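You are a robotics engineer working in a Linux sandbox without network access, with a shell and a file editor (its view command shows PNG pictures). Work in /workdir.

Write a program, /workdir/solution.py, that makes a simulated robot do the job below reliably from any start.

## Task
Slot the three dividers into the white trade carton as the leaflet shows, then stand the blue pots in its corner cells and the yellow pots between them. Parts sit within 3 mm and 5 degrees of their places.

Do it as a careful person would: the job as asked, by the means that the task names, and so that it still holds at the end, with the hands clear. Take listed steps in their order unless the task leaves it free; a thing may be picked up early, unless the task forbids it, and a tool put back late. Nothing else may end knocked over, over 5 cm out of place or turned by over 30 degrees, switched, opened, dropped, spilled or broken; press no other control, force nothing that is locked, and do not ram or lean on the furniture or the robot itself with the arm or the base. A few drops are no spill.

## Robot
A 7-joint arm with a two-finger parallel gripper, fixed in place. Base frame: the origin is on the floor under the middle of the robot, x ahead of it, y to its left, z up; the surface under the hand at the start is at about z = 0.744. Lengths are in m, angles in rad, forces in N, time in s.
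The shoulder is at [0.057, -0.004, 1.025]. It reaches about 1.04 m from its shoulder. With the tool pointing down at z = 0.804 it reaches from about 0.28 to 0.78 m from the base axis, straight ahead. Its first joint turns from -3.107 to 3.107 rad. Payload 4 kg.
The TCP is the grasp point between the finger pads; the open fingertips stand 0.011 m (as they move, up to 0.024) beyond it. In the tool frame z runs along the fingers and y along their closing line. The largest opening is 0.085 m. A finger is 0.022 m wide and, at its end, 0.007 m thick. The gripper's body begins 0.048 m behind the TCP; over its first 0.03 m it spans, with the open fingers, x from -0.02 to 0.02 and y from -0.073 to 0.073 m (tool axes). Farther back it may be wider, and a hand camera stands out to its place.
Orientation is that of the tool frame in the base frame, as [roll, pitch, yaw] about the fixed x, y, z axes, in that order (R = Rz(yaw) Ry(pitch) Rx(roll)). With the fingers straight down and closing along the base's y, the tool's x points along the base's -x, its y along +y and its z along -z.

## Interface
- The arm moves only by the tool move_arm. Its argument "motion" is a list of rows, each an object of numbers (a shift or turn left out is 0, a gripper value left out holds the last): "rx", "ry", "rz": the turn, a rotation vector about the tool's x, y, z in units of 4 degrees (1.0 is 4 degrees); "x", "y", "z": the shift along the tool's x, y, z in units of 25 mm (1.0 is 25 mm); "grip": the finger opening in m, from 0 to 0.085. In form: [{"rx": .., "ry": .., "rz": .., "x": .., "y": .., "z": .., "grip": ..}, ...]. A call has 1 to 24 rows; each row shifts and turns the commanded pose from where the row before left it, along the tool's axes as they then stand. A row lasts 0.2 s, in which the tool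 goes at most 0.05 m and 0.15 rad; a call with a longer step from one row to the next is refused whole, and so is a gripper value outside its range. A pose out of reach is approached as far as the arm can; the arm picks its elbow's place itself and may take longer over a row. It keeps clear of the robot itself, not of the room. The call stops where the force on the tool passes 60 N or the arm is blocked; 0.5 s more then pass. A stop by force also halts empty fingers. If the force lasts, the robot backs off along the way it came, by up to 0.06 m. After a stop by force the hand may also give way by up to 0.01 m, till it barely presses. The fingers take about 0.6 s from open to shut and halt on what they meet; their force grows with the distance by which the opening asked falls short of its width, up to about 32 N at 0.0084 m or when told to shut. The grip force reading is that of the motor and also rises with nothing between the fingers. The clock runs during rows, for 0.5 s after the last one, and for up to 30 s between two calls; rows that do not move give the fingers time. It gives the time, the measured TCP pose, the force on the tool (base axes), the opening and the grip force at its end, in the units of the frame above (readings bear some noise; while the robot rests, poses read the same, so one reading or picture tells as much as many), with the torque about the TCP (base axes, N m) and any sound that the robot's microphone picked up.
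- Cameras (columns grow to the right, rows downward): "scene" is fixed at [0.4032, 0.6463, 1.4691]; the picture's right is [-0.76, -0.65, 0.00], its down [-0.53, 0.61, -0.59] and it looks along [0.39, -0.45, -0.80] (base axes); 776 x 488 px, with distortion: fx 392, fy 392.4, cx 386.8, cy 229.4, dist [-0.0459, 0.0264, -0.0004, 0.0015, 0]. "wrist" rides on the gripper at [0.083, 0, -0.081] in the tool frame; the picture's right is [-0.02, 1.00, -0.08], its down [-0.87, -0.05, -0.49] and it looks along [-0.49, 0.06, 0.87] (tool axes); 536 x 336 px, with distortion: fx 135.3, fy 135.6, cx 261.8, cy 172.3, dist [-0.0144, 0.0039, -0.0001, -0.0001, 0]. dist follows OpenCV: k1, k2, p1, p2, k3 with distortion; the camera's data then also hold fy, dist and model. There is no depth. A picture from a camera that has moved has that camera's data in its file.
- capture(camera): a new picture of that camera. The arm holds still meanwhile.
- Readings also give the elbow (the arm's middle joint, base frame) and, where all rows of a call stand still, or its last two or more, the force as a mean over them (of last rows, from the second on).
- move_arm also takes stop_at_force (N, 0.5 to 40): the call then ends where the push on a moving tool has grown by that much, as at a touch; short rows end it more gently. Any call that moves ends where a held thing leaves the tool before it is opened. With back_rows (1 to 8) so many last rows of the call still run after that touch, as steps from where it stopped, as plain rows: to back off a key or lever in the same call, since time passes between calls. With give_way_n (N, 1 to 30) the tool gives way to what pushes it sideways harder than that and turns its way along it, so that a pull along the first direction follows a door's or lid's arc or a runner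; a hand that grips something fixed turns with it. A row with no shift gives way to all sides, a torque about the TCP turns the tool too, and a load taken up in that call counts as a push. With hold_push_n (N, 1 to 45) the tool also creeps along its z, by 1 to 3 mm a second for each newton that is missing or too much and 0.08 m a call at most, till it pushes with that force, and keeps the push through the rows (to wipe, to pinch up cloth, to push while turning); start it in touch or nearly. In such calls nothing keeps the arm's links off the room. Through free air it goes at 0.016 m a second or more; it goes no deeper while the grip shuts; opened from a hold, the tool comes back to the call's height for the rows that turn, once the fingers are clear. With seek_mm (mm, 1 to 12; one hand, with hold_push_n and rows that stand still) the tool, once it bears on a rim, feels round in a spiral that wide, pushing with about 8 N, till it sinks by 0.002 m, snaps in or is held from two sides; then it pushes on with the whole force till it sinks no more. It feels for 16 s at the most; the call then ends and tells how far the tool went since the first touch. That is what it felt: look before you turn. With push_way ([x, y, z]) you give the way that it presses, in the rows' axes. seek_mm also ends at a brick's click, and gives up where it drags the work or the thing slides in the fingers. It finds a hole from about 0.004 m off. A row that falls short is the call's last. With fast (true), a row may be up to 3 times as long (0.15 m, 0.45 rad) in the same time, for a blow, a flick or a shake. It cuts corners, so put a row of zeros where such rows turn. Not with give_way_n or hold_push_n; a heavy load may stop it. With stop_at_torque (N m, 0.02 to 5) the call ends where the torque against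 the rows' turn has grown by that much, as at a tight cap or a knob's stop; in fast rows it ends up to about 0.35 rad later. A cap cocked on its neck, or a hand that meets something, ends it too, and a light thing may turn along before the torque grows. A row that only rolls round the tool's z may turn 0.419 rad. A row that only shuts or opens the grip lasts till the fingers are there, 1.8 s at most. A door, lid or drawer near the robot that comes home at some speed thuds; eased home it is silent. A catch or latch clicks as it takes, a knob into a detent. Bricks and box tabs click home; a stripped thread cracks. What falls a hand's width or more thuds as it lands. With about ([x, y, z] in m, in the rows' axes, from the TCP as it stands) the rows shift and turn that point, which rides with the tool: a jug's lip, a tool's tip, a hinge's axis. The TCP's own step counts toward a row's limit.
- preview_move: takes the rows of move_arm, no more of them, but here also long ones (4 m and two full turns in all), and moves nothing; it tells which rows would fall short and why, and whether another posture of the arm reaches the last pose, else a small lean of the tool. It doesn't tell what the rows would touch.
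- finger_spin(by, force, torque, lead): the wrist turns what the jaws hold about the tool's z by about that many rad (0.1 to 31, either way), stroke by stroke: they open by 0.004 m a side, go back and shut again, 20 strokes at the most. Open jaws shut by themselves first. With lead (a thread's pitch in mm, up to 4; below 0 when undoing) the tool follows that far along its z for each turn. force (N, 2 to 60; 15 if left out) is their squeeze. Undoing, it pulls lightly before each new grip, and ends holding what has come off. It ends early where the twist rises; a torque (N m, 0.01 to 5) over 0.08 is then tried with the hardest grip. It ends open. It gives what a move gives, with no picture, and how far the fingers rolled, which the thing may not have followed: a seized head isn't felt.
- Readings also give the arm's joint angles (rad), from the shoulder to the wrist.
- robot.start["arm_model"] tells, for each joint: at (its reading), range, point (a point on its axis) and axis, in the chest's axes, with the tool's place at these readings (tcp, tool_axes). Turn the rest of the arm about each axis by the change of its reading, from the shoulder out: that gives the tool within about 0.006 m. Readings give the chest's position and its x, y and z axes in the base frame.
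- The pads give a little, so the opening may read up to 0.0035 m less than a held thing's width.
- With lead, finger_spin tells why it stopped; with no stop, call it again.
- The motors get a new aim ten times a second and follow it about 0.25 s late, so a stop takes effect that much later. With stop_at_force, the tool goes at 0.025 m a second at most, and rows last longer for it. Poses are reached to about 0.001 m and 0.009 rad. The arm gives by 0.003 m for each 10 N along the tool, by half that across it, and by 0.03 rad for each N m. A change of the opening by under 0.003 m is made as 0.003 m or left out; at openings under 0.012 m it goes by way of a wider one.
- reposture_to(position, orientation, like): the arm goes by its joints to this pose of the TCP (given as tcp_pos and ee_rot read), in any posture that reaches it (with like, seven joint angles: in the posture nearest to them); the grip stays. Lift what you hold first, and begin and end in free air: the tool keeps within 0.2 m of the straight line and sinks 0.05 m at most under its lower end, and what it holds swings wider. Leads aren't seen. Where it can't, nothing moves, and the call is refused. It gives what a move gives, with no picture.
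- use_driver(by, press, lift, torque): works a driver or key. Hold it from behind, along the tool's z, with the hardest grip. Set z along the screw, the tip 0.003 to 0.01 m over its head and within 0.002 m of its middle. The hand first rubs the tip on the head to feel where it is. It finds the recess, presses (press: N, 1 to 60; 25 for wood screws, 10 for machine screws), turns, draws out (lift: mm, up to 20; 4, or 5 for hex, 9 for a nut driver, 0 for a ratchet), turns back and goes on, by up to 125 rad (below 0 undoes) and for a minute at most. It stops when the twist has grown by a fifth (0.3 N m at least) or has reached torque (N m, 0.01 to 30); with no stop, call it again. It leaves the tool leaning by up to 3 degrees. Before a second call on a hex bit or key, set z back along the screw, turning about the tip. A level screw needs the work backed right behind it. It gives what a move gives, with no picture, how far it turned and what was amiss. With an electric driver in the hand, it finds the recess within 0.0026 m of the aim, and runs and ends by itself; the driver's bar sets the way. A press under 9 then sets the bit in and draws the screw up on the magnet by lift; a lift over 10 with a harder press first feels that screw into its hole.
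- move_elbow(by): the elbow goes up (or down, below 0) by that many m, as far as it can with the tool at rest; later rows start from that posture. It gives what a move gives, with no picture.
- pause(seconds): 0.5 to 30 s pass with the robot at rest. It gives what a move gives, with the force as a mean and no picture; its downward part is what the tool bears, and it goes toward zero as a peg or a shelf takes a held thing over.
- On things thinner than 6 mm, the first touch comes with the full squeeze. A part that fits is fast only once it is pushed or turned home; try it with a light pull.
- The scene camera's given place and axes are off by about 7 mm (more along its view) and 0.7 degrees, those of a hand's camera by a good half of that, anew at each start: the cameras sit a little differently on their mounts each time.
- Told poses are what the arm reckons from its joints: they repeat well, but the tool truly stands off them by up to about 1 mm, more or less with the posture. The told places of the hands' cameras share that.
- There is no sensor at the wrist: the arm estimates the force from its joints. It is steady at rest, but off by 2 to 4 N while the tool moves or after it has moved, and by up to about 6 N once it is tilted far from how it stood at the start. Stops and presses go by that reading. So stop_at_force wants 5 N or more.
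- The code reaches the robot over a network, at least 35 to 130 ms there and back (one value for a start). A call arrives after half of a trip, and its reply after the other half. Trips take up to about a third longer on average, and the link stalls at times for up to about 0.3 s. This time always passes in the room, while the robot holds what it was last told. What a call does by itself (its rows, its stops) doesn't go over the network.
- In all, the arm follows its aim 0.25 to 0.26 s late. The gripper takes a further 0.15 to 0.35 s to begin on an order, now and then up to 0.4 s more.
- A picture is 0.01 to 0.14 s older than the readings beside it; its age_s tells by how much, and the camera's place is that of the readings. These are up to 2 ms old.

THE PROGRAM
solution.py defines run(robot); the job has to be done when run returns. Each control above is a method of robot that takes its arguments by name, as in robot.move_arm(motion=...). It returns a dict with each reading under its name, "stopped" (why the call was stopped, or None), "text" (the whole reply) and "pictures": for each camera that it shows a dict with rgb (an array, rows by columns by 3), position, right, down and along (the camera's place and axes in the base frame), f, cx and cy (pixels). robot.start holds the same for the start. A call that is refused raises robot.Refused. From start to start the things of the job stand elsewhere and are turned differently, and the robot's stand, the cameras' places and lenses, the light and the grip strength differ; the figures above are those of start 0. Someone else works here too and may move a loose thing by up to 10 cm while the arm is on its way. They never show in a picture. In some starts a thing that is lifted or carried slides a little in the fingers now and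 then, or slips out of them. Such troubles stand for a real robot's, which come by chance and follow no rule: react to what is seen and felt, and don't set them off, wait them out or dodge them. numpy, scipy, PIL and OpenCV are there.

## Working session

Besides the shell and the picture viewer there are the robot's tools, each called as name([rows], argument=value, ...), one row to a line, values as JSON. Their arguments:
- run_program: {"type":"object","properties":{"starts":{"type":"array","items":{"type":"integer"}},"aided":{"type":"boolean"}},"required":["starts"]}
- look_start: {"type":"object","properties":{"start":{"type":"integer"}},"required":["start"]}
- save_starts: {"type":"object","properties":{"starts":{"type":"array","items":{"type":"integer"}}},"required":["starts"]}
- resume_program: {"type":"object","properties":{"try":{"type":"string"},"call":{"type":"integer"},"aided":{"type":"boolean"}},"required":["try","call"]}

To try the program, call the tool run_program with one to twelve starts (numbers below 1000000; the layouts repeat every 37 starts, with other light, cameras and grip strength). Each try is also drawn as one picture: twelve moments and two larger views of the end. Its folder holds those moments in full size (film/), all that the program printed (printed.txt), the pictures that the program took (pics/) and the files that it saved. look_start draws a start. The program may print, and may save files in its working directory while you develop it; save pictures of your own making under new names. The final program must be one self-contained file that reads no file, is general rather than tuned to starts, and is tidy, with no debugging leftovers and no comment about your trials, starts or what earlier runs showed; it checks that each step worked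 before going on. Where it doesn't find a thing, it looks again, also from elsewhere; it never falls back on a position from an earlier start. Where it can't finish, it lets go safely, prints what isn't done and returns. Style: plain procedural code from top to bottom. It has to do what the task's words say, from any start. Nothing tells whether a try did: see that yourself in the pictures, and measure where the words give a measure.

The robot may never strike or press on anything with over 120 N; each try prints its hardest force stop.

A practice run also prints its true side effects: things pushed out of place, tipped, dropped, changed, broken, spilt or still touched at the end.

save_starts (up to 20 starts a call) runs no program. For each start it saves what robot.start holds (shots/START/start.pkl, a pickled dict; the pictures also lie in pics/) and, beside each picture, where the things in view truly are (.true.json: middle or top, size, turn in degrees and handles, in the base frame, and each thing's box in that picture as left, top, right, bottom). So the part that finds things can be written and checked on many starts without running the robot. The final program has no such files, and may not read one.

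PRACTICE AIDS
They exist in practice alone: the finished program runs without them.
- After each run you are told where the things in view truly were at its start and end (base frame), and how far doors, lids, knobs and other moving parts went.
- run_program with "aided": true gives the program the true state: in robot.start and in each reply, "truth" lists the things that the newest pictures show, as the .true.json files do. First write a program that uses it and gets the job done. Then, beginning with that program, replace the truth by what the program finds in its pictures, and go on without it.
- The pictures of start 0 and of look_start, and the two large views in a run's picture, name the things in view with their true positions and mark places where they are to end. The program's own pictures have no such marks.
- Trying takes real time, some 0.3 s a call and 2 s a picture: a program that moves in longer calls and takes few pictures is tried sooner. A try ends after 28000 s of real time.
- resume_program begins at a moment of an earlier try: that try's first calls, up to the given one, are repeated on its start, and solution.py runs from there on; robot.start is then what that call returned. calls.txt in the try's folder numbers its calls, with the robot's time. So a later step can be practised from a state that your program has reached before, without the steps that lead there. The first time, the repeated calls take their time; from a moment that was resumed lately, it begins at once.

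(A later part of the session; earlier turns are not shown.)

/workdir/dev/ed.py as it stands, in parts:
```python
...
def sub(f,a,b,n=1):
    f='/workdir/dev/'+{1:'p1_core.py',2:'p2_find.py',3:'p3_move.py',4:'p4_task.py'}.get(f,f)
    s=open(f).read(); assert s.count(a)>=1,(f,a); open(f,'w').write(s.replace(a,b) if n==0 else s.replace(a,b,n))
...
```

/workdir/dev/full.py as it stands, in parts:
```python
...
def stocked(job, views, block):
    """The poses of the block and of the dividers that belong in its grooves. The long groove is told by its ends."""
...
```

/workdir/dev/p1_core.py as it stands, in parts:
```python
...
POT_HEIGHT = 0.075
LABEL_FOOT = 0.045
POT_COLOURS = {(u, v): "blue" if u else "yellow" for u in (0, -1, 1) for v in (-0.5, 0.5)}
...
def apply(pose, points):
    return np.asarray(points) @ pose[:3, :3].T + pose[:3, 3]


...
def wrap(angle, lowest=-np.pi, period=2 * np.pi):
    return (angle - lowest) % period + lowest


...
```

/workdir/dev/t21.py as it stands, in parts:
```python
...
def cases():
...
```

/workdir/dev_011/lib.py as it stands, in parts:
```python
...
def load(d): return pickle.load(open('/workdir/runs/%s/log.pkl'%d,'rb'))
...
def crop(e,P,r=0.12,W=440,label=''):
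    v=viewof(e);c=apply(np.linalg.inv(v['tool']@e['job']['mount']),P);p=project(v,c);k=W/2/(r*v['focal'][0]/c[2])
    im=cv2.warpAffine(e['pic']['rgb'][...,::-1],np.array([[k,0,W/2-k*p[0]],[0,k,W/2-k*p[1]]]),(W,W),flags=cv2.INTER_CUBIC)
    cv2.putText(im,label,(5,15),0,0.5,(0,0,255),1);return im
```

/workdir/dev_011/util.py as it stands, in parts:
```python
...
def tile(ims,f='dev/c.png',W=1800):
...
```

```bash
cd /workdir/dev; cat p4_task.py; cat build.sh; cat ed.py
```

```text
# ---------------------------------------------------------------- taking and placing

def placing_poses(job, name, in_hand):
    """The tool's poses that bring a held part to its seat, the easiest first. Pots go in with the fingers diagonal."""
    yaws = (0, np.pi) if name in range(3) else np.pi / 4 + np.arange(4) * np.pi / 2
    poses = [job.carton @ seat(job, name) @ standing(0, 0, 0, yaw) @ np.linalg.inv(in_hand) for yaw in yaws]
    now = lean_and_yaw(tool_pose(job.reading))[1]
    return sorted(poses, key=lambda pose: strain(raised(pose, 0.065)) + 0.5 * abs(lean_and_yaw(pose)[1] - now))


def height_over(job, goal):
    return job.reading["tcp_pos"][2] - goal[2, 3]


def grasp(job, name, pose, grip):
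    """Lowers the open fingers round a part and shuts them; grip is the tool's pose in the part's frame."""
    move(job, pose @ raised(grip, 0.034))
    if not move(job, pose @ raised(grip, 0.004), step=0.004, stop_at_force=7):
        move(job, pose @ raised(grip, 0.04))
        raise Setback("the fingers do not get round the part")
    move(job, pose @ grip)
    set_grip(job, 0)
    along, _, height = apply(np.linalg.inv(pose), job.reading["tcp_pos"]) - grip[:3, 3]
    job.held, job.in_hand, job.taken_from = name, np.linalg.inv(frame((along, 0, height)) @ grip), pose
    check_hold(job)


def release(job, opening):
    job.held = None
    set_grip(job, opening)
    move(job, raised(tool_pose(job.reading), 0.04), step=0.008)


def hover(job, name):
    """Brings the held part just over its place; gives the tool's pose at which it will be home."""
    rim = DEPTH * job.scale
    goal = placing_poses(job, name, job.in_hand)[0]
    # Drawn back a little, the long divider's end shows against the white floor rather than against the brown ribs.
    travel(job, raised(goal, rim + 0.05) @ frame((-0.02 if name == 0 else 0, 0, 0)))
    track_carton(job, look(job), {name: [0.0007, 0.0003, 0.0025, 0.003, 0.003, 0.004]} if name in range(3) else {})
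    goal = placing_poses(job, name, job.in_hand)[0]
    move(job, reachable(raised(goal, rim + 0.045)))
    if not move(job, raised(goal, rim + 0.008), step=0.004, stop_at_force=9):
        print("NOTE hover stopped", height_over(job, goal) - rim)  # DEV
        if height_over(job, goal) < rim + 0.018:
            job.in_hand = job.in_hand @ frame(-UP * (height_over(job, goal) - rim + 0.002))
        raise Setback("the part meets something over the carton")
    track_carton(job, look(job), {})
    return placing_poses(job, name, job.in_hand)[0]


def overview(job):
    """A view from right above the carton."""
    rise(job)
    here = tool_pose(job.reading)
    twist = np.degrees(lean_and_yaw(here)[1] - bearing(here[:3, 3]))
    return look_at(job, job.carton[:3, 3], np.clip(twist, -300, -30), 0.19)


def inspect(job, view, name, spread):
    """The pose of a part in the carton relative to its seat, or None where it does not show there."""
    job.inside[name] = seat(job, name)
    share = track_carton(job, view, {name: spread})[name]
    offset = np.linalg.inv(seat(job, name)) @ job.inside[name]
    print("inspect", name, np.round(offset[:3, 3] * 1000, 2), np.round(np.degrees(offset[1, 0]), 1), round(share, 2))  # DEV
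    return offset if share > 0.4 else None


def put_back(job):
    """Sets what is still held down where it was taken from."""
    if job.held is not None:
        goal = job.taken_from @ np.linalg.inv(job.in_hand)
        travel(job, raised(goal, 0.09))
        move(job, goal, step=0.004, stop_at_force=6)
        release(job, job.reading["grip_width"] + 0.014)


# ---------------------------------------------------------------- dividers

def divider_grip(job, index, pose):
    """The divider's pose once the fingers hold it, and the tool's pose on it: upright, unless only a slant reaches it."""
    upright = standing(*apply(pose, (0, 0, 0.006)), np.arctan2(pose[1, 0], pose[0, 0]))
    choices = []
    for yaw, pitch in itertools.product((0, np.pi), range(-24, 25, 4)):
        grip = frame(UP * (DIVIDER_HEIGHT * job.scale - PINCH_DEPTHS[index])) @ hand(yaw, np.radians(pitch)) @ frame(-UP * PINCH)
        later = min(strain(raised(goal, 0.065)) for goal in placing_poses(job, index, np.linalg.inv(grip)))
        for roll in range(-10, 11):
            held = upright @ frame(turn=(np.radians(roll), 0, 0)) @ frame(-UP * 0.006)
            twist = lean_and_yaw(held @ grip)[1] - bearing(pose[:3, 3])
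            choices.append((10 * (strain(held @ raised(grip, 0.05)) + later) + abs(pitch) / 4 + 2 * abs(roll) - 0.1 * twist, held, grip))
    return min(choices, key=lambda choice: choice[0])[1:]


def find_stock(job):
    """Finds the block and looks at its dividers from both sides; gives the views and the poses."""
    job.block = seek(job, "the divider block", functools.partial(find_block, job), None if job.block is None else job.block[:3, 3])
    views = []
    across = np.arctan2(job.block[1, 1], job.block[0, 1])
    for yaw in wrap(across, bearing(job.block[:3, 3]) - np.radians(195), np.pi) + np.array([0, np.pi]):
        yaw = bearing(job.block[:3, 3]) + np.clip(wrap(yaw - bearing(job.block[:3, 3]), np.radians(-345)), *np.radians([-315, -15]))
        move_freely(job, reachable(frame(job.block[:3, 3] + UP * 0.14) @ hand(yaw)))
        views.append(look(job))
    poses = stocked(job, views, job.block)
    result = settle(job, views, poses, {"block": [0.003, 0.003, 0.0005, 0, 0, 0.03]})
    if result.shares["block"] < 0.5:
        raise Setback("the divider block does not stay in place")
    poses = stocked(job, views, result.poses["block"])
    return refine(job, views, poses, {index: GROOVE_PLAY for index in range(3) if index in poses}, (4, 3, 2, 2))


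def take_divider(job, index):
    stock = find_stock(job)
    print("stock", {k: round(float(v), 2) for k, v in stock.shares.items()})  # DEV
    held, grip = divider_grip(job, index, stock.poses[index])
    travel(job, held @ raised(grip, 0.05), grip=0.024)
    result = settle(job, [look(job)], stock.poses, {"block": NUDGE})
    shift = result.poses["block"] @ np.linalg.inv(stock.poses["block"])
    print("pre", result.shares, np.round((shift @ held - held)[:3, 3] * 1000, 2))  # DEV
    if result.shares["block"] < 0.6 or np.linalg.norm((shift @ held - held)[:3, 3]) > 0.004:
        raise Setback("the divider block does not stay in place")
    grasp(job, index, shift @ held, grip)
    move(job, shift @ held @ raised(grip, 0.05), step=0.008)


def sway_in(job, goal):
    """Lowers the long divider with a small to and fro, so that each end finds the gap between its ribs."""
    along, across = (goal @ job.in_hand)[:3, :2].T
    path = [frame(UP * height + 0.002 * across * np.sin(k * np.pi / 3) + 0.0015 * along * np.sin(k * 0.45)) @ goal
            for k, height in enumerate(DEPTH * job.scale + np.linspace(0.006, -0.008, 94))]
    if follow(job, path + [raised(goal, DEPTH * job.scale - 0.008)] * 2, stop_at_force=10):
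        move(job, raised(goal, -0.003), step=0.002, stop_at_force=6)


def tip_in(job, goal):
    """Lowers a short divider one corner first; that nudges its wall, which leaves all the play for the other corner."""
    rim, length = DEPTH * job.scale, LENGTHS[1] * job.scale

    def posed(end, along, height, far_end_lift):
        corner = np.array([end * length / 2, 0, 0])
        tilted = frame(corner + (end * along, 0, height), (0, end * far_end_lift / length, 0)) @ frame(-corner)
        return goal @ job.in_hand @ tilted @ np.linalg.inv(job.in_hand)

    end = min((1, -1), key=lambda end: wrist_distance(posed(end, 0, rim, 0.016)))
    move(job, posed(end, -0.004, rim + 0.008, 0.016))
    stages = np.vstack([np.linspace((-0.004, rim + 0.005, 0.016), (-0.004, rim - 0.007, 0.016), 12),
                        np.linspace((-0.004, rim - 0.007, 0.016), (0.002, rim - 0.007, 0.015), 6),
                        np.linspace((0.002, rim - 0.007, 0.014), (0.003, rim - 0.008, 0.0), 12)])
    if follow(job, [posed(end, *stage) for stage in stages], stop_at_force=10):
        move(job, posed(end, 0.0025, -0.003, 0), step=0.002, stop_at_force=6)


def level(job):
    """Squares a divider that has turned or slid in the fingers by standing it on the block, beside its groove."""
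    goal = job.taken_from @ frame((0, 0.008, (BLOCK[2] - GROOVE_FLOOR) * job.scale)) @ np.linalg.inv(job.in_hand)
    travel(job, raised(goal, 0.045))
    move(job, raised(goal, -0.008), step=0.002, stop_at_force=14)
    sag = height_over(job, goal) + 0.0003 * job.reading["wrist_force"][2]
    print("NOTE level", sag, job.reading["wrist_force"])  # DEV
    job.in_hand = job.in_hand @ frame(-UP * sag)
    move(job, raised(goal, 0.045), step=0.008)


def press_home(job, index):
    """Presses on a divider's middle with the shut fingertips; tells whether they feel it at the right height."""
    touch = frame(UP * (DIVIDER_HEIGHT * job.scale + fingertip(0))) @ hand(0)
    goal = placing_poses(job, index, np.linalg.inv(touch))[0]
    travel(job, raised(goal, 0.04))
    set_grip(job, 0)
    for force in (6, 12, 20):
        move(job, raised(goal, -0.005), step=0.003, stop_at_force=force)
        proud = height_over(job, goal)
        print("proud", proud)  # DEV
        move(job, raised(goal, proud + 0.01))
        if proud < 0.002:
            break
    return -0.0035 < proud < 0.0025


def square_divider(job, index):
    """Checks how a short divider stands; a pinch on one half turns it square to the long one."""
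    offset = inspect(job, overview(job), index, SLOT_PLAY)
    job.inside[index] = seat(job, index)
    if offset is None or abs(offset[1, 0]) > np.radians(2.5):
        grip = frame((CELL / 2 * job.scale, 0, DIVIDER_HEIGHT * job.scale + fingertip(0) - 0.008)) @ hand(0)
        goal = placing_poses(job, index, np.linalg.inv(grip))[0]
        travel(job, raised(goal, 0.025), grip=0.024)
        move(job, raised(goal, 0.02))
        if move(job, goal, step=0.003, stop_at_force=6):
            set_grip(job, 0)
        release(job, 0.016)
        raise Setback("it seems to stand askew")


def slot_divider(job, index):
    if index not in job.inside:
        if job.held is None:
            take_divider(job, index)
        goal = hover(job, index)
        (sway_in if index == 0 else tip_in)(job, goal)
        print("left over", height_over(job, goal))  # DEV
        # The fingertips meet the long divider before a short one is home, so that one is let go early.
        if height_over(job, goal) > (0.025 if index == 0 else 0.032):
            level(job)
            raise Setback("it does not go in")
        track_carton(job, look(job), {})
        job.inside[index] = seat(job, index)
        release(job, 0.016)
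    if not press_home(job, index):
        if inspect(job, overview(job), index, SLOT_PLAY) is None:
            del job.inside[index]
        raise Setback("it is not home")


# ---------------------------------------------------------------- pots

def pot_grip(job, cell, pose, yaws, others):
    """The pot's pose, turned so that the fingers come down clear of its neighbours, and the tool's pose on it."""
    choices = []
    for pitch in (0, -8, 8, -16, 16):
        grip = frame(UP * (POT_HEIGHT * job.scale - 0.008)) @ hand(0, np.radians(pitch)) @ frame(-UP * PINCH)
        later = min(strain(raised(goal, 0.08)) for goal in placing_poses(job, cell, np.linalg.inv(grip)))
        for held in (standing(*pose[:3, 3], yaw) for yaw in yaws):
            gaps = [np.linalg.norm(np.maximum(abs(apply(np.linalg.inv(held), other[:3, 3])[:2]) - [0.013, 0.042], 0)) for other in others]
            crowding = 1000 * max(0.0, 0.008 + POT_RADIUS - min(gaps, default=1.0))
            twist = lean_and_yaw(held @ grip)[1] - bearing(pose[:3, 3])
            choices.append((10 * (strain(held @ raised(grip, 0.05)) + later) + crowding + abs(pitch) / 4 + abs(twist + 2) / 2, held, grip))
    return min(choices, key=lambda choice: choice[0])[1:]


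def take_pot(job, cell):
    colour = POT_COLOURS[cell]

    def find(views, around, radius):
        job.pots = find_pots(job, views, around, radius)
        return min((pose for kind, pose in job.pots if kind == colour), key=lambda pose: np.linalg.norm(pose[:2, 3] - around[:2]), default=None)

    pose = seek(job, f"a {colour} pot", find, next((pose[:3, 3] for kind, pose in job.pots if kind == colour), None))
    job.pots = [pot for pot in job.pots if pot[1] is not pose]
    held, grip = pot_grip(job, cell, pose, np.radians(np.arange(0, 360, 10)), [other for _, other in job.pots])
    travel(job, held @ raised(grip, 0.045), grip=2 * POT_RADIUS * job.scale + 0.016)
    result = refine(job, [look(job)], {cell: held}, {cell: [0.003, 0.003, 0.0005, 0, 0, 0]})
    print("pre", result.shares, np.round((result.poses[cell] - held)[:3, 3] * 1000, 2))  # DEV
    if result.shares[cell] < 0.45 or np.linalg.norm((result.poses[cell] - held)[:3, 3]) > 0.004:
        raise Setback("the pot does not stay in place")
    grasp(job, cell, result.poses[cell], grip)
    move(job, raised(tool_pose(job.reading), 0.05), step=0.008)


def set_pot_down(job, cell, goal):
    move(job, raised(goal, height_over(job, goal)))
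    if move(job, raised(goal, 0.006), step=0.004, stop_at_force=6):
        move(job, raised(goal, 0.005))
        move(job, raised(goal, -0.002), step=0.002, stop_at_force=6)
    print("left over", height_over(job, goal))  # DEV
    if height_over(job, goal) > 0.025:
        raise Setback("the pot does not go into its cell")
    job.inside[cell] = seat(job, cell)
    release(job, 2 * POT_RADIUS * job.scale + 0.008)


def centre_pot(job, cell):
    """Takes hold of a pot in its cell again and sets it down in the middle."""
    diagonals = np.arctan2(job.carton[1, 0], job.carton[0, 0]) + np.pi / 4 + np.arange(4) * np.pi / 2
    held, grip = pot_grip(job, cell, job.carton @ job.inside[cell], diagonals, [])
    travel(job, held @ raised(grip, 0.045), grip=2 * POT_RADIUS * job.scale + 0.008)
    grasp(job, cell, held, grip)
    move(job, held @ raised(grip, 0.008), step=0.004)
    set_pot_down(job, cell, placing_poses(job, cell, job.in_hand)[0])


def check_pots(job, cells):
    view = overview(job)
    for cell in cells:
        offset = inspect(job, view, cell, [0.003, 0.003, 0.0005, 0, 0, 0])
        if pot_colour(job, [view], job.carton @ seat(job, cell)) != POT_COLOURS[cell] and offset is None:
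            del job.inside[cell]
        if offset is None:
            raise Setback("a pot is not in its cell")
        if np.linalg.norm(offset[:2, 3]) > 0.002:
            centre_pot(job, cell)
            raise Setback("a pot is off the middle of its cell")


def fill_cells(job, cells):
    for cell in cells:
        if cell not in job.inside:
            if job.held is None:
                take_pot(job, cell)
            set_pot_down(job, cell, hover(job, cell))
    check_pots(job, cells)


# ---------------------------------------------------------------- the job

def attempt(job, step, *arguments):
    """Does a step, and again after each setback; gives None once it has worked, or else the last trouble."""
    trouble = None
    for _ in range(6):
        try:
            return step(job, *arguments)
        except (Setback, job.robot.Refused) as setback:
            print("SETBACK", arguments, setback)  # DEV
            trouble = str(setback)
    return trouble


def take_posture(job):
    """Starts from a posture in which the last joint has most of a full turn to one side."""
    job.reading = job.robot.reposture_to(position=[0.52, 0.12, 1.05], orientation=[np.pi, 0, np.pi],
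                                         like=[-0.25, 0.55, -0.9, 1.35, 0.4, 1.4, 2.5])


def run(robot):
    mount = np.linalg.inv(tool_pose(robot.start)) @ make_view(robot.start["pictures"]["wrist"], WIDE_OPEN)["camera"]
    job = SimpleNamespace(robot=robot, reading=robot.start, told_mount=mount, mount=mount, scale=1.0, table=NOMINAL_TABLE,
                          gauged=False, carton=None, block=None, pots=[], inside={}, held=None, in_hand=None, taken_from=None)
    run.job = job  # DEV
    steps = [("finding the carton", gauge, ())]
    steps += [(f"the {name} divider", slot_divider, (index,)) for index, name in enumerate(("long", "first short", "second short"))]
    steps += [(f"squaring short divider {index}", square_divider, (index,)) for index in (1, 2)]
    steps += [(f"pot {number} ({POT_COLOURS[cell]})", fill_cells, ([cell],)) for number, cell in enumerate(POT_COLOURS, 1)]
    steps += [("the last check of the pots", fill_cells, (list(POT_COLOURS),))]
    attempt(job, take_posture)
    for number, (title, step, arguments) in enumerate(steps, 1):
        trouble = attempt(job, step, *arguments)
        if trouble:
            print(f"Not done: {title}: {trouble}.")
            attempt(job, put_back)
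            if step in (gauge, slot_divider):
                print(f"Not begun: {', '.join(title for title, _, _ in steps[number:])}.")
                break
    attempt(job, rise)
#!/bin/bash
cd /workdir; cat dev/p1_core.py dev/p2_find.py dev/p3_move.py dev/p4_task.py > dev/full.py
if [ "$1" = final ]; then grep -v '# DEV' dev/full.py > solution.py; else cat dev/full.py dev/harness.py $1 > solution.py; fi
python -c "import ast;ast.parse(open('solution.py').read())"
import re
def sub(f,a,b,n=1):
    f='/workdir/dev/'+{1:'p1_core.py',2:'p2_find.py',3:'p3_move.py',4:'p4_task.py'}.get(f,f)
    s=open(f).read(); assert s.count(a)>=1,(f,a); open(f,'w').write(s.replace(a,b) if n==0 else s.replace(a,b,n))
def func(f,name,text):
    f='/workdir/dev/'+{1:'p1_core.py',2:'p2_find.py',3:'p3_move.py',4:'p4_task.py'}.get(f,f)
    s=open(f).read(); m=re.search(r'^def %s\(.*?(?=\n\n\n|\n*\Z)'%name,s,re.S|re.M); assert m,name
    open(f,'w').write(s[:m.start()]+text.strip('\n')+s[m.end():] if text else s[:m.start()]+s[m.end():].lstrip('\n'))
```

```bash
cd /workdir/dev; cat harness.py; echo ------; cat x1.py; echo ------; cat x2.py; echo -----; cat t21.py; echo -----; cat lib.py; echo ----; cat util.py; echo ---; cat ev.py; ls /workdir/runs | tail -30
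```

```text
# ---- DEV harness
import pickle, traceback, time
LOG = []; MOVES = []
_run = run
class Proxy:
    def __init__(s, r): s.r = r; s.start = r.start; s.Refused = r.Refused; s.n = 0
    def __getattr__(s, k):
        def call(**kw):
            x = getattr(s.r, k)(**kw); s.n += 1
            fr = [f.name for f in traceback.extract_stack()[:-1] if f.name in globals() and f.name not in ('run', 'persist', 'look', 'follow')]
            if k == 'capture':
                j = run.job
                LOG.append(dict(tag='/'.join(fr), n=s.n, pic=x['pictures'][kw['camera']], truth=x.get('truth'), r={a: b for a, b in j.reading.items() if a != 'pictures'},
                                job=pickle.loads(pickle.dumps({a: b for a, b in vars(j).items() if a not in ('robot', 'reading')}))))
                print('[%d] pic %d %s t=%.0f' % (s.n, len(LOG) - 1, LOG[-1]['tag'], j.reading['t']))
            elif x.get('stopped') or 'out of reach' in x['text'] or 'thud' in x['text']:
                print('[%d] STOP' % s.n, '/'.join(fr), (x.get('stopped') or [l for l in x['text'].split('\n') if 'out of reach' in l or 'thud' in l][0])[:110], x['wrist_force'], x['wrist_torque'], x['grip_width'], x['joint angles'])
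            if k != 'capture':
                MOVES.append(dict(n=s.n, tag='/'.join(fr), **{a: b for a, b in x.items() if a != 'pictures'}))
            return x
        return call
def run(robot):
    t = time.process_time()
    try: (globals().get('experiment') or _run)(Proxy(robot))
    except Exception: print('CRASH', traceback.format_exc())
    finally:
        Proxy(robot).capture(camera='wrist')
        pickle.dump(MOVES, open('moves.pkl', 'wb')); pickle.dump(LOG, open('log.pkl', 'wb'))
        print('END t', run.job.reading['t'], 'cpu', time.process_time() - t, 'pics', len(LOG))
        print(' ' * 2600)
------
def experiment(robot):
    mount = np.linalg.inv(tool_pose(robot.start)) @ make_view(robot.start["pictures"]["wrist"], WIDE_OPEN)["camera"]
    job = SimpleNamespace(robot=robot, reading=robot.start, told_mount=mount, mount=mount, scale=1.0, table=NOMINAL_TABLE,
                          gauged=False, carton=None, block=None, pots=[], inside={}, held=None, in_hand=None, taken_from=None)
    run.job = job
    def T(n='long divider'): return [t for t in LOG[-1]['truth'] if n in t['name']]
    def say(s): look(job); print('NOTE', s, T(), job.reading['grip_width'], job.reading['finger_force'], job.reading['wrist_force'], job.reading['joint angles'])
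    take_posture(job); gauge(job); take_divider(job, 0)
    rise(job)
    p = job.carton[:3, 3] * [1, 1, 1]; a = bearing(p); p = p - 0.0 * UP
    # lay it down in front of the block
    p = (job.carton[:3, 3] + job.block[:3, 3]) / 2 + 0.11 * np.array([np.cos(a), np.sin(a), 0])
    goal = standing(*p, a + np.pi / 2) @ frame(turn=(0.3, 0, 0)) @ standing(0, 0, 0.006, 0) @ np.linalg.inv(job.in_hand)
    if strain(goal) > 0: goal = standing(*p, a + np.pi / 2) @ frame(turn=(0.3, 0, 0)) @ standing(0, 0, 0.006, np.pi) @ np.linalg.inv(job.in_hand)
    travel(job, goal); release(job, 0.085); rise(job); say('dropped')
    t = T()[0]; H = DIVIDER_HEIGHT * job.scale
    g = min((frame((*t['centre'][:2], job.table + fingertip(H))) @ hand(np.radians(t['yaw']) + y) for y in (0, np.pi)), key=strain)
    travel(job, raised(g, 0.03), grip=H + 0.012); say('above')
    move(job, raised(g, 0.02)); move(job, raised(g, -0.006), step=0.002, stop_at_force=6)
    print('NOTE touch', height_over(job, g))
    move(job, raised(tool_pose(job.reading), 0.0035)); set_grip(job, H - 0.004); z = job.reading['tcp_pos'][2] - job.table
    say('pinched'); move(job, raised(g, 0.05), step=0.008); say('lifted')
    pot = min(T(' pot')[:6], key=lambda t: t['centre'][1]); b = bearing(pot['centre']) + np.pi / 2 - 0.5
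    way = np.array([np.cos(b), np.sin(b), 0]); lid = np.array([*pot['centre'][:2], pot['foot_top_z'][1]])
    g = min((frame(lid - 0.013 * way + UP * z) @ hand(b + y) for y in (np.pi / 2, -np.pi / 2)), key=strain)
    travel(job, raised(g, 0.03)); move(job, raised(g, 0.001), step=0.003, stop_at_force=6); release(job, H + 0.012); say('laid')
    foot = lid + (H / 2 - 0.013) * way + UP * 0.002
    held = standing(*foot, b - np.pi / 2) @ frame(turn=(np.radians(58), 0, 0))
    g = min((held @ frame(UP * (H - 0.012)) @ hand(y) @ frame(-UP * PINCH) for y in (0, np.pi)), key=lambda g: strain(g) + abs(lean_and_yaw(g)[1] - bearing(lid) + 2.8))
    rise(job); here = tool_pose(job.reading); step = np.linalg.inv(here) @ g
    for k in (1, 6):
        numbers = np.r_[k * step[:3, 3] / 0.025, Rotation.from_matrix(step[:3, :3]).as_rotvec(degrees=True) / 4]
        print('NOTE', robot.r.preview_move(motion=[dict(zip(("x", "y", "z", "rx", "ry", "rz"), numbers.tolist()))]))
    travel(job, g @ frame(-UP * 0.05), grip=0.066); say('before'); move(job, g, step=0.004, stop_at_force=7); say('in')
    set_grip(job, 0); say('shut'); move(job, raised(g, 0.04), step=0.008); say('up')
    print('NOTE', apply(np.linalg.inv(tool_pose(job.reading)), T()[0]['centre']))
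    move(job, frame(g[:3, 3] + UP * 0.08) @ hand(lean_and_yaw(g)[1])); say('upright')
------
def experiment(robot):
    mount = np.linalg.inv(tool_pose(robot.start)) @ make_view(robot.start["pictures"]["wrist"], WIDE_OPEN)["camera"]
    job = SimpleNamespace(robot=robot, reading=robot.start, told_mount=mount, mount=mount, scale=1.0, table=NOMINAL_TABLE,
                          gauged=False, carton=None, block=None, pots=[], inside={}, held=None, in_hand=None, taken_from=None)
    run.job = job
    rng = np.random.default_rng(int(robot.start['pictures']['wrist']['f'] * 1000))
    take_posture(job); gauge(job)
    def drop(h, lateral, w):
        here = raised(tool_pose(job.reading), h); move(job, reachable(here)); here = tool_pose(job.reading)
        job.held = None; way = (job.carton - here)[:3, 3] * [1, 1, 0]; way /= np.linalg.norm(way)
        move(job, reachable(frame(way * lateral) @ here), step=max(lateral / 5, 0.001), grip=w)
        rise(job)
    def after_divider(poses):
        for p in poses: move_freely(job, p, grip=WIDE_OPEN); look(job)
    def after_pot(place):
        look_at(job, place, -30, 0.24, roll=0.15); look_at(job, place, -120, 0.22); survey(job, 0)
        for t in LOG[-3]['truth']:
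            if t['name'].endswith('pot') and t['tilt'] > 10 and t['centre'][2] > 0.7 and not any(np.linalg.norm(np.subtract(t['centre'], s)) < 0.01 for s in seen):
                seen.append(t['centre']); near_pot(np.array(t['centre']))
    def near_pot(place): look_at(job, place, -30, 0.24, roll=0.15); look_at(job, place, -120, 0.22)
    seen = []
    for index in range(3):
        try:
            take_divider(job, index)
            poses = [tool_pose(e['r']) for e in LOG[-5:-1]]
            drop(rng.uniform(-0.02, 0.07), rng.choice([0.002, 0.01, 0.03, 0.12]), 0.015)
            after_divider(poses)
        except Setback as s: print('SETBACK', s)
        job.inside[index] = seat(job, index)
    for cell in [(0, 0.5), (1, 0.5), (1, -0.5)]:
        try:
            take_pot(job, cell); place = tool_pose(job.reading)[:3, 3]
            drop(rng.uniform(0.04, 0.06), rng.choice([0.02, 0.05, 0.1]), 0.05)
            after_pot(place)
        except Setback as s: print('SETBACK', s)
-----
from lib import *
def cases():
  for d in sorted(glob.glob('runs/014_*')):
    L=load(d[5:])
    I=[i for i,e in enumerate(L) if e['tag']=='experiment' and L[i-1]['tag'].endswith('take_divider')]
    for i in I:
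        e=L[i+1];job=jobof(e);index=len(job.inside)
        old=[t['centre'] for t in L[i-1]['truth'] if t['name'].endswith('divider')]
        t=max([t for t in e['truth'] if t['name']==('short' if index else 'long')+' divider'],key=lambda t:min(np.linalg.norm(np.subtract(t['centre'],o)) for o in old)-.05*np.linalg.norm(t['centre']-job.taken_from[:3,3]))
        yield '%s:%d'%(d[14:],i),job,index,[viewof(x) for x in L[i-5:i-1]],[viewof(x) for x in L[i:i+4]],t
def hunt(job,index,before,views,known):
    maps=scan(job,views,(job.block[:3,3]*3+job.carton[:3,3])/4,0.15,before)
    E=SHAPES[index]['edges'];E=E[(E[:,1]>0)&(E[:,4]==0)][::2].copy();E[:,1]=0
    C=[]
    for lean,floor in itertools.product(np.radians(range(0,121,15)),(0,BLOCK[2])):
        st=[]
        for pitch in (0,-.12,.12):
            s=frame(turn=(0,pitch,0))@frame(turn=(lean,0,0))@frame(-UP*DIVIDER_HEIGHT/2)
            st+=turns(360,raised(s,floor+.002-apply(s,E[:,:3])[:,2].min()-(0.008 if pitch and floor and lean<.1 else 0)))
        P=search(job,maps,E,st,2,0.004);C+=list(zip(search.scores,P))
    C.sort(key=lambda c:-c[0]);out=[]
    mid=frame(UP*DIVIDER_HEIGHT/2)
    for sc,p in [(0,known[index])]+C[:14]:
        r=refine(job,views,{**known,index:p},{index:[.004,.004,.004,.15,.06,.06]},(4,3,3,2,2))
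        tal=np.array(fit.tally[index]).sum(0);last=fit.last
        b=refine(job,before,r.poses,{index:[0]*6},(2,));tb=np.array(fit.tally[index]).sum(0)
        out.append(dict(sc=sc,p0=p,p=r.poses[index],a=tal[0]/tal[1],b=tb[0]/tb[1],n=tal[1],last=last,lastb=fit.last))
    return out
if __name__=='__main__':
  R={}
  for n,(name,job,index,before,views,t) in enumerate(cases()):
    if n%2!=int(sys.argv[1]): continue
    t0=time.time();known=stocked(job,before[2:],job.block)
    O=hunt(job,index,before,views,known)
    for o in O: o['err']=np.linalg.norm(apply(o['p'],UP*.025*job.scale)-t['centre'])*1000;o['dt']=np.degrees(np.arccos(o['p'][2,2]))-t['tilt']
    R[name]=O
    f=lambda o:'#%d sc%.2f a%.2f b%.2f n%d e%.0f/%.0f'%([id(x) for x in O].index(id(o)),o['sc'],o['a'],o['b'],o['n'],o['err'],o['dt'])
    good=[o for o in O if o['err']<4 and abs(o['dt'])<8];bad=[o for o in O if not(o['err']<4 and abs(o['dt'])<8)]
    print(name,'T',t['tilt'],'GOOD',f(max(good,key=lambda o:o['a'])) if good else None,'| BAD',f(max(bad,key=lambda o:o['a'])),'%.0fs'%(time.time()-t0),flush=True)
  pickle.dump(R,open('/tmp/hunt%s.pkl'%sys.argv[1],'wb'))
-----
from util import *
import full
from full import *
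def load(d): return pickle.load(open('/workdir/runs/%s/log.pkl'%d,'rb'))
def jobof(e): return SimpleNamespace(reading=e['r'],**pickle.loads(pickle.dumps(e['job'])))
def viewof(e):
    v=make_view(e['pic'],e['r']['grip_width']);v['tool']=v['camera']@np.linalg.inv(e['job']['told_mount']);return v
def crop(e,P,r=0.12,W=440,label=''):
    v=viewof(e);c=apply(np.linalg.inv(v['tool']@e['job']['mount']),P);p=project(v,c);k=W/2/(r*v['focal'][0]/c[2])
    im=cv2.warpAffine(e['pic']['rgb'][...,::-1],np.array([[k,0,W/2-k*p[0]],[0,k,W/2-k*p[1]]]),(W,W),flags=cv2.INTER_CUBIC)
    cv2.putText(im,label,(5,15),0,0.5,(0,0,255),1);return im
----
import pickle,glob,sys,time,numpy as np,cv2
np.set_printoptions(precision=2,suppress=True,linewidth=200)
from scipy.spatial.transform import Rotation
def draw(views,matches,sc=3,crop=True,pad=15):
    out=[]
    for k,v in enumerate(views):
        im=cv2.resize(v['image'][...,::-1].clip(0,255).astype(np.uint8),None,fx=sc,fy=sc,interpolation=cv2.INTER_CUBIC)
        P=[]
        for kk,n,m in matches:
            if kk!=k: continue
            for p,e,s,nn in zip(m['found'],m['error'],m['strength'],m['normal']):
                q=(p+e*nn+0.5)*sc-0.5; P.append(q)
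                cv2.circle(im,tuple(np.round(q).astype(int)),1,(0,255,0) if abs(e)<0.8 and s>5 else (0,0,255),-1)
        if crop and P:
            lo=np.maximum(np.min(P,0)-pad*sc,0).astype(int);hi=(np.max(P,0)+pad*sc).astype(int); im=im[lo[1]:hi[1],lo[0]:hi[0]]
        out.append(im)
    return out
def tile(ims,f='dev/c.png',W=1800):
    rows=[[]]
    for i in ims:
        if sum(j.shape[1] for j in rows[-1])+i.shape[1]>W and rows[-1]: rows.append([])
        rows[-1].append(i[:,:W])
    M=np.zeros((sum(max(i.shape[0] for i in r) for r in rows),max(sum(i.shape[1] for i in r) for r in rows),3),np.uint8);y=0
    for r in rows:
        x=0
        for i in r: M[y:y+i.shape[0],x:x+i.shape[1]]=i;x+=i.shape[1]
        y+=max(i.shape[0] for i in r)
    cv2.imwrite(f,M)
def toolpose(r):
    M=np.eye(4);M[:3,:3]=Rotation.from_euler('xyz',r['ee_rot']).as_matrix();M[:3,3]=r['tcp_pos'];return M
def thing(e,n): return [t for t in e['truth'] if n in t['name']]
---
from lib import *
def score(T):
    c=[t for t in T if 'carton' in t['name']]
    if not c: return 'no carton'
    c=c[0];s=c['size'][0]/.156;o=[]
    for t in T:
        if not('pot' in t['name'].split()[-1] or 'divider' in t['name'].split()[-1]): continue
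        p=apply(np.linalg.inv(standing(*c['centre'],np.radians(c['yaw']))),t['centre'])*1000
        if abs(p[0])>78 or abs(p[1])>52: continue
        n=t['name'][0]
        g={'l':(0,0),'s':(25.5,0),'y':(0,25.5),'b':(51,25.5)}[n]*np.sign(p[:2])*s
        o.append('%s%.1f'%(n,np.linalg.norm(p[:2]-g))+('/%dd'%wrap(t['yaw']-c['yaw'],-45,90) if n=='s' else '')+('/T%d'%t['tilt'] if t['tilt']>1 else '')+('/z%d'%((t['foot_top_z'][0]-c['foot_top_z'][0])*1000-4) if t['foot_top_z'][0]-c['foot_top_z'][0]>0.0055 else ''))
    return '%d: '%len(o)+' '.join(o)
if __name__=='__main__':
  for d in sorted(glob.glob('runs/%s_*'%sys.argv[1])):
    d=d[5:]
    try: L=load(d)
    except Exception: print(d,"NO LOG");continue
    P=open('runs/%s/printed.txt'%d).read().split('\n')
    print(d,score(L[-1]['truth']) if L[-1]['truth'] else '',[l.split()[2] for l in P if l.startswith('END')])
    for l in P:
        if l.startswith(('SETBACK','CRASH','Not done','NOTE')) or 'Error' in l or 'out of reach' in l or 'thud' in l: print('     ',l[:130])
011_start15
011_start16
011_start19
011_start5
011_start7
011_start8
011_start9
012_start12
012_start14
012_start15
012_start18
012_start20
012_start22
012_start23
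012_start24
012_start25
012_start26
012_start5
012_start8
013_start22
014_start12
014_start20
014_start27
014_start30
014_start31
014_start32
014_start34
014_start35
014_start5
014_start8
```

```bash
cd /workdir; export PYTHONPATH=dev; cat dev/slips.py; for n in 008 009 010 011 012; do python dev/slips.py $n 2>&1 | cut -c1-200; done; df -h /workdir | tail -1
```

```text
from lib import *
for d in sorted(sum([glob.glob('runs/%s_*'%a) for a in sys.argv[1:]],[])):
    try: M=pickle.load(open(d+'/moves.pkl','rb'))
    except Exception: continue
    last=None
    for m in M:
        T=[t for t in m.get('truth') or [] if t['name'].split()[-1] in('divider','pot')]
        if not T: continue
        P=toolpose(m);t=min(T,key=lambda t:np.linalg.norm(t['centre']-apply(P,[0,0,.03])))
        rel=apply(np.linalg.inv(P),t['centre'])*1000
        if m['tag'].endswith('grasp/set_grip'): last=(rel,t['tilt'],m['t'],P[:3,3],t['name']);continue
        if m['tag'].endswith('release/set_grip'): last=None
        if last is None: continue
        if m['stopped'] and 'left the tool' in m['stopped']:
            t=min([t for t in T if t['name']==last[4]],key=lambda t:np.linalg.norm((t['centre']-P[:3,3])[:2]))
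            print(d[5:],m['n'],'OUT',last[4],m['tag'][-30:],'dt %.1f'%(m['t']-last[2]),np.round((P[:3,3]-last[3])*1000),'->',np.round((t['centre']-last[3])*1000),t['tilt']);last=None;continue
        if np.linalg.norm(rel-last[0])>2.6 and not any(k in m['tag'] for k in('thread','jiggle','level','sway','tip_in')) and not m['tag'].endswith('slot_divider/move'):
            print(d[5:],m['n'],'slide',t['name'],m['tag'][-30:],'dt %.1f'%(m['t']-last[2]),np.round(rel-last[0],1),last[1],t['tilt'])
        last=(rel,t['tilt'],*last[2:])
Traceback (most recent call last):
  File "/workdir/dev/slips.py", line 1, in <module>
    from lib import *
  File "/workdir/dev/lib.py", line 1, in <module>
    from util import *
  File "/workdir/dev/util.py", line 1, in <module>
    import pickle,glob,sys,time,numpy as np,cv2
ModuleNotFoundError: No module named 'cv2'
Traceback (most recent call last):
  File "/workdir/dev/slips.py", line 1, in <module>
    from lib import *
  File "/workdir/dev/lib.py", line 1, in <module>
    from util import *
  File "/workdir/dev/util.py", line 1, in <module>
    import pickle,glob,sys,time,numpy as np,cv2
ModuleNotFoundError: No module named 'cv2'
Traceback (most recent call last):
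  File "/workdir/dev/slips.py", line 1, in <module>
    from lib import *
  File "/workdir/dev/lib.py", line 1, in <module>
    from util import *
  File "/workdir/dev/util.py", line 1, in <module>
    import pickle,glob,sys,time,numpy as np,cv2
ModuleNotFoundError: No module named 'cv2'
Traceback (most recent call last):
  File "/workdir/dev/slips.py", line 1, in <module>
    from lib import *
  File "/workdir/dev/lib.py", line 1, in <module>
    from util import *
  File "/workdir/dev/util.py", line 1, in <module>
    import pickle,glob,sys,time,numpy as np,cv2
ModuleNotFoundError: No module named 'cv2'
Traceback (most recent call last):
  File "/workdir/dev/slips.py", line 1, in <module>
    from lib import *
  File "/workdir/dev/lib.py", line 1, in <module>
    from util import *
  File "/workdir/dev/util.py", line 1, in <module>
    import pickle,glob,sys,time,numpy as np,cv2
ModuleNotFoundError: No module named 'cv2'
/dev/vda        252G  5.2G   76G   7% /
```

```bash
cd /workdir; export PYTHONPATH=dev; python - <<'E'
from ed import *
sub(1,"LABEL_FOOT = 0.045","LABEL_FOOT = 0.038")
E
dev/build.sh; (OMP_NUM_THREADS=1 python dev/t21.py 0 > /tmp/h0.txt 2>&1 &) ; OMP_NUM_THREADS=1 python dev/t21.py 1 > /tmp/h1.txt 2>&1; sleep 15; cat /tmp/h0.txt /tmp/h1.txt
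```

```text
Traceback (most recent call last):
  File "/workdir/dev/t21.py", line 1, in <module>
    from lib import *
  File "/workdir/dev/lib.py", line 1, in <module>
    from util import *
  File "/workdir/dev/util.py", line 1, in <module>
    import pickle,glob,sys,time,numpy as np,cv2
ModuleNotFoundError: No module named 'cv2'
Traceback (most recent call last):
  File "/workdir/dev/t21.py", line 1, in <module>
    from lib import *
  File "/workdir/dev/lib.py", line 1, in <module>
    from util import *
  File "/workdir/dev/util.py", line 1, in <module>
    import pickle,glob,sys,time,numpy as np,cv2
ModuleNotFoundError: No module named 'cv2'
```

```bash
cd /workdir; echo $PYTHONPATH; grep LABEL_FOOT dev/p1_core.py | head -1; python dev/slips.py 005 006 007 008 009 010 011 012 2>&1 | cut -c1-200
```

```text
LABEL_FOOT = 0.038
010_start2 170 slide yellow sleeve pot stand_pot/take_pot/move dt 2.0 [ 0.2 -0.   4.6] 0 0
010_start2 262 slide blue tab pot stand_pot/set_pot_down/move dt 13.7 [-0.2 -0.4  3.7] 0 0
010_start2 315 slide blue tab pot stand_pot/hover/move dt 8.9 [0.1 0.3 5.5] 0 0
010_start2 318 slide blue tab pot stand_pot/set_pot_down/move dt 13.6 [-0.3 -0.   6.1] 0 0
010_start7 90 slide short divider /hover/travel/move_freely/move dt 5.5 [-0.  -0.6  6.6] 1 0
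010_start7 191 slide short divider /hover/travel/move_freely/move dt 162.5 [ 0.5 -0.1  4.4] 25 23
011_start5 93 slide long divider ttempt/slot_divider/hover/move dt 107.8 [0.6 0.6 6.7] 0 1
011_start5 109 slide long divider /hover/travel/move_freely/move dt 154.8 [0.4 0.5 5.6] 6 4
011_start7 70 slide long divider /hover/travel/move_freely/move dt 58.2 [-0.4  0.4 11.2] 0 0
011_start7 94 slide long divider ttempt/slot_divider/hover/move dt 114.0 [ 0.1 -0.1  6.1] 1 1
011_start7 110 slide long divider /hover/travel/move_freely/move dt 160.1 [-0.1 -0.2  3.7] 0 1
011_start7 377 OUT blue tab pot r/travel/rise/move_freely/move dt 3.6 [  1.   1. 110.] -> [ 16.  -5. -39.] 0
011_start7 389 OUT blue tab pot tempt/fill_cells/take_pot/move dt 2.1 [ 0. -0. 50.] -> [  2.   4. -37.] 0
011_start9 110 slide long divider /hover/travel/move_freely/move dt 161.3 [-0.5  0.2  4.2] 1 0
011_start9 173 OUT short divider /hover/travel/move_freely/move dt 5.1 [-16. -98. 133.] -> [ -8. -53. -14.] 0
011_start9 190 slide short divider slot_divider/take_divider/move dt 1.9 [-55.3  35.5 -11.2] 0 1
011_start9 196 slide long divider ttempt/slot_divider/hover/move dt 10.9 [ 54.1 -26.1  67.7] 1 0
011_start9 255 slide short divider ock/seek/rise/move_freely/move dt 2.1 [  1.   -0.6 133.8] 0 0
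011_start9 256 slide short divider /seek/look_at/move_freely/move dt 4.7 [64.9 22.1 23.8] 0 0
011_start9 258 slide short divider /seek/look_at/move_freely/move dt 7.9 [-44.5 -24.7 -20.5] 0 0
011_start9 260 slide short divider er/find_stock/move_freely/move dt 10.8 [-57.8  41.4 -53.6] 0 0
011_start9 262 slide short divider er/find_stock/move_freely/move dt 15.8 [75.1 -3.9  0. ] 0 0
011_start9 264 slide short divider r/travel/rise/move_freely/move dt 17.2 [ 0.2 -0.7 50.3] 0 0
011_start9 265 slide short divider ivider/travel/move_freely/move dt 20.0 [-38.9 -31.6   0.4] 0 0
011_start9 266 slide short divider ivider/travel/move_freely/move dt 21.3 [  0.3  -1.  -85. ] 0 0
011_start9 268 slide short divider ivider/take_divider/grasp/move dt 22.1 [  0.1  -0.7 -13.1] 0 0
011_start9 269 slide short divider ivider/take_divider/grasp/move dt 24.3 [ -0.5   0.5 -32.2] 0 0
011_start9 270 slide short divider ivider/take_divider/grasp/move dt 25.0 [ 0.8  0.1 -3.5] 0 0
011_start9 272 slide short divider attempt/rise/move_freely/move dt 1.9 [ -0.2   0.3 132.2] 0 0
012_start18 87 slide short divider /hover/travel/move_freely/move dt 6.1 [-0.4  0.2  6.4] 0 1
012_start23 48 slide long divider slot_divider/take_divider/move dt 1.9 [ 0.4  0.8 16.3] 0 0
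012_start23 323 OUT blue tab pot tempt/fill_cells/take_pot/move dt 2.2 [ 0.  0. 51.] -> [ 30. -54. -50.] 100
012_start24 48 OUT long divider slot_divider/take_divider/move dt 1.9 [-0. -1. 49.] -> [  1.  -4. -19.] 2
012_start25 48 slide long divider slot_divider/take_divider/move dt 2.0 [-0.3  0.  24. ] 0 1
```

```bash
cd /workdir; dev/build.sh; (OMP_NUM_THREADS=1 python dev/t21.py 0 > /tmp/h0.txt 2>&1 &) ; OMP_NUM_THREADS=1 python dev/t21.py 1 > /tmp/h1.txt 2>&1; sleep 15; cat /tmp/h0.txt /tmp/h1.txt
```

```text
12:19 T 3 GOOD None | BAD #5 sc0.23 a0.74 b0.43 n317 e5/4 20s
20:22 T 58 GOOD #2 sc0.44 a0.89 b0.15 n231 e1/-2 | BAD #1 sc0.46 a0.57 b0.33 n404 e7/14 19s
27:28 T 58 GOOD None | BAD #2 sc0.51 a0.54 b0.39 n243 e56/-54 17s
30:28 T 7 GOOD #4 sc0.27 a0.70 b0.50 n204 e4/1 | BAD #5 sc0.24 a0.94 b0.94 n279 e75/52 17s
31:19 T 58 GOOD #11 sc0.34 a0.92 b0.42 n334 e1/-1 | BAD #4 sc0.39 a0.73 b0.42 n396 e4/20 20s
32:19 T 8 GOOD #1 sc0.26 a0.84 b0.40 n241 e1/3 | BAD #3 sc0.24 a0.82 b0.76 n287 e153/-7 20s
32:47 T 33 GOOD #1 sc0.43 a0.91 b0.26 n250 e2/-4 | BAD #2 sc0.42 a0.61 b0.36 n295 e6/13 19s
34:28 T 0 GOOD None | BAD #0 sc0.00 a0.92 b0.89 n101 e5/4 18s
35:19 T 58 GOOD #2 sc0.46 a0.86 b0.25 n227 e2/-0 | BAD #4 sc0.44 a0.78 b0.51 n305 e11/32 21s
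5:19 T 90 GOOD #1 sc0.42 a0.87 b0.42 n312 e1/-2 | BAD #5 sc0.36 a0.90 b0.58 n180 e4/13 22s
8:28 T 11 GOOD #6 sc0.24 a0.85 b0.23 n169 e2/-0 | BAD #14 sc0.21 a0.87 b0.77 n152 e77/79 20s
12:28 T 0 GOOD #0 sc0.00 a0.70 b0.66 n282 e3/4 | BAD #5 sc0.24 a0.64 b0.55 n233 e51/6 17s
27:19 T 37 GOOD #8 sc0.34 a0.72 b0.20 n515 e1/3 | BAD #1 sc0.45 a0.61 b0.32 n540 e5/18 19s
30:19 T 119 GOOD #2 sc0.61 a0.99 b0.17 n393 e3/3 | BAD #9 sc0.48 a0.86 b0.17 n395 e3/-61 19s
30:37 T 0 GOOD #0 sc0.00 a0.93 b0.90 n170 e2/3 | BAD #4 sc0.26 a0.94 b0.94 n279 e110/60 17s
31:33 T 1 GOOD #0 sc0.00 a0.79 b0.12 n203 e3/2 | BAD #2 sc0.31 a0.81 b0.44 n258 e7/-0 17s
32:33 T 0 GOOD #0 sc0.00 a0.77 b0.68 n134 e2/5 | BAD #12 sc0.21 a0.81 b0.39 n57 e42/7 18s
34:19 T 1 GOOD #0 sc0.00 a0.93 b0.90 n147 e0/-0 | BAD #7 sc0.19 a0.78 b0.78 n228 e140/29 21s
34:37 T 1 GOOD #1 sc0.38 a0.97 b0.29 n115 e4/2 | BAD #2 sc0.37 a0.96 b0.32 n114 e4/2 18s
35:33 T 0 GOOD #0 sc0.00 a0.88 b0.32 n116 e1/0 | BAD #2 sc0.27 a0.76 b0.75 n196 e225/1 18s
8:19 T 1 GOOD #0 sc0.00 a0.82 b0.67 n209 e2/2 | BAD #8 sc0.17 a0.89 b0.89 n123 e148/32 22s
8:37 T 5 GOOD #0 sc0.00 a0.79 b0.46 n147 e3/-4 | BAD #13 sc0.21 a0.98 b0.96 n110 e78/61 20s
```

```bash
cd /workdir; cat > dev/t22.py <<'E'
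from t21 import *
ims=[]
for name,job,index,before,views,t in cases():
    known=stocked(job,before[2:],job.block)
    c=apply(np.linalg.inv(known['block']),t['centre'])*1000
    print(name,index,'tilt',t['tilt'],'centre in block',c,'yaw',round(wrap(t['yaw']-np.degrees(np.arctan2(known['block'][1,0],known['block'][0,0])),-90,180)),'foot/top',(np.array(t['foot_top_z'])-job.table)*1000)
    if t['tilt']>20:
        d,i=name.split(':');L=load('014_start'+d)
        ims+=[crop(L[int(i)+k],t['centre'],0.09,300,name+' %d'%t['tilt']) for k in (1,2,3)]
tile(ims)
E
python dev/t22.py
```

```text
12:19 0 tilt 3 centre in block [ 0.66 37.71 35.36] yaw 0 foot/top [ 9.34 60.34]
12:28 1 tilt 0 centre in block [ 0.21 -0.51 34.49] yaw 0 foot/top [ 9.34 60.34]
20:22 0 tilt 58 centre in block [ 1.77 19.05 30.66] yaw 0 foot/top [16.81 45.81]
27:19 0 tilt 37 centre in block [ 7.07 10.02 39.8 ] yaw 0 foot/top [19.87 60.87]
27:28 1 tilt 58 centre in block [  0.26 -22.7   30.65] yaw 0 foot/top [16.87 45.87]
30:19 0 tilt 119 centre in block [ 5.85 63.6  12.99] yaw 0 foot/top [-0.17 25.83]
30:28 1 tilt 7 centre in block [ 3.06 -1.35 37.75] yaw -1 foot/top [ 7.83 67.83]
30:37 2 tilt 0 centre in block [  0.25 -38.33  31.82] yaw -1 foot/top [ 7.83 56.83]
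31:19 0 tilt 58 centre in block [ 3.94 20.37 34.07] yaw 0 foot/top [18.26 50.26]
31:33 2 tilt 1 centre in block [  2.24 -42.19  33.81] yaw 0 foot/top [ 8.26 60.26]
32:19 0 tilt 8 centre in block [ 1.18 38.56 31.63] yaw 1 foot/top [ 7.62 55.62]
32:33 1 tilt 0 centre in block [ 2.4   0.44 31.64] yaw -1 foot/top [ 7.62 55.62]
32:47 2 tilt 33 centre in block [25.26 -8.05 39.65] yaw -1 foot/top [18.62 60.62]
34:19 0 tilt 1 centre in block [-0.17 37.66 33.67] yaw 0 foot/top [ 8.64 57.64]
34:28 1 tilt 0 centre in block [ 0.59  0.73 33.74] yaw 0 foot/top [ 8.64 57.64]
34:37 2 tilt 1 centre in block [  8.99 -32.81  44.42] yaw 0 foot/top [20.64 69.64]
35:19 0 tilt 58 centre in block [-0.23 18.36 32.43] yaw 0 foot/top [17.45 46.45]
35:33 2 tilt 0 centre in block [  2.32 -39.02  33.72] yaw 0 foot/top [ 9.45 58.45]
5:19 0 tilt 90 centre in block [ 4.18 28.08 22.17] yaw -1 foot/top [21.29 24.29]
8:19 0 tilt 1 centre in block [ 0.14 38.84 32.85] yaw 0 foot/top [ 7.14 58.14]
8:28 1 tilt 11 centre in block [11.8   3.04 38.87] yaw 0 foot/top [ 7.14 70.14]
8:37 2 tilt 5 centre in block [  3.02 -40.95  33.02] yaw 0 foot/top [ 7.14 58.14]
```

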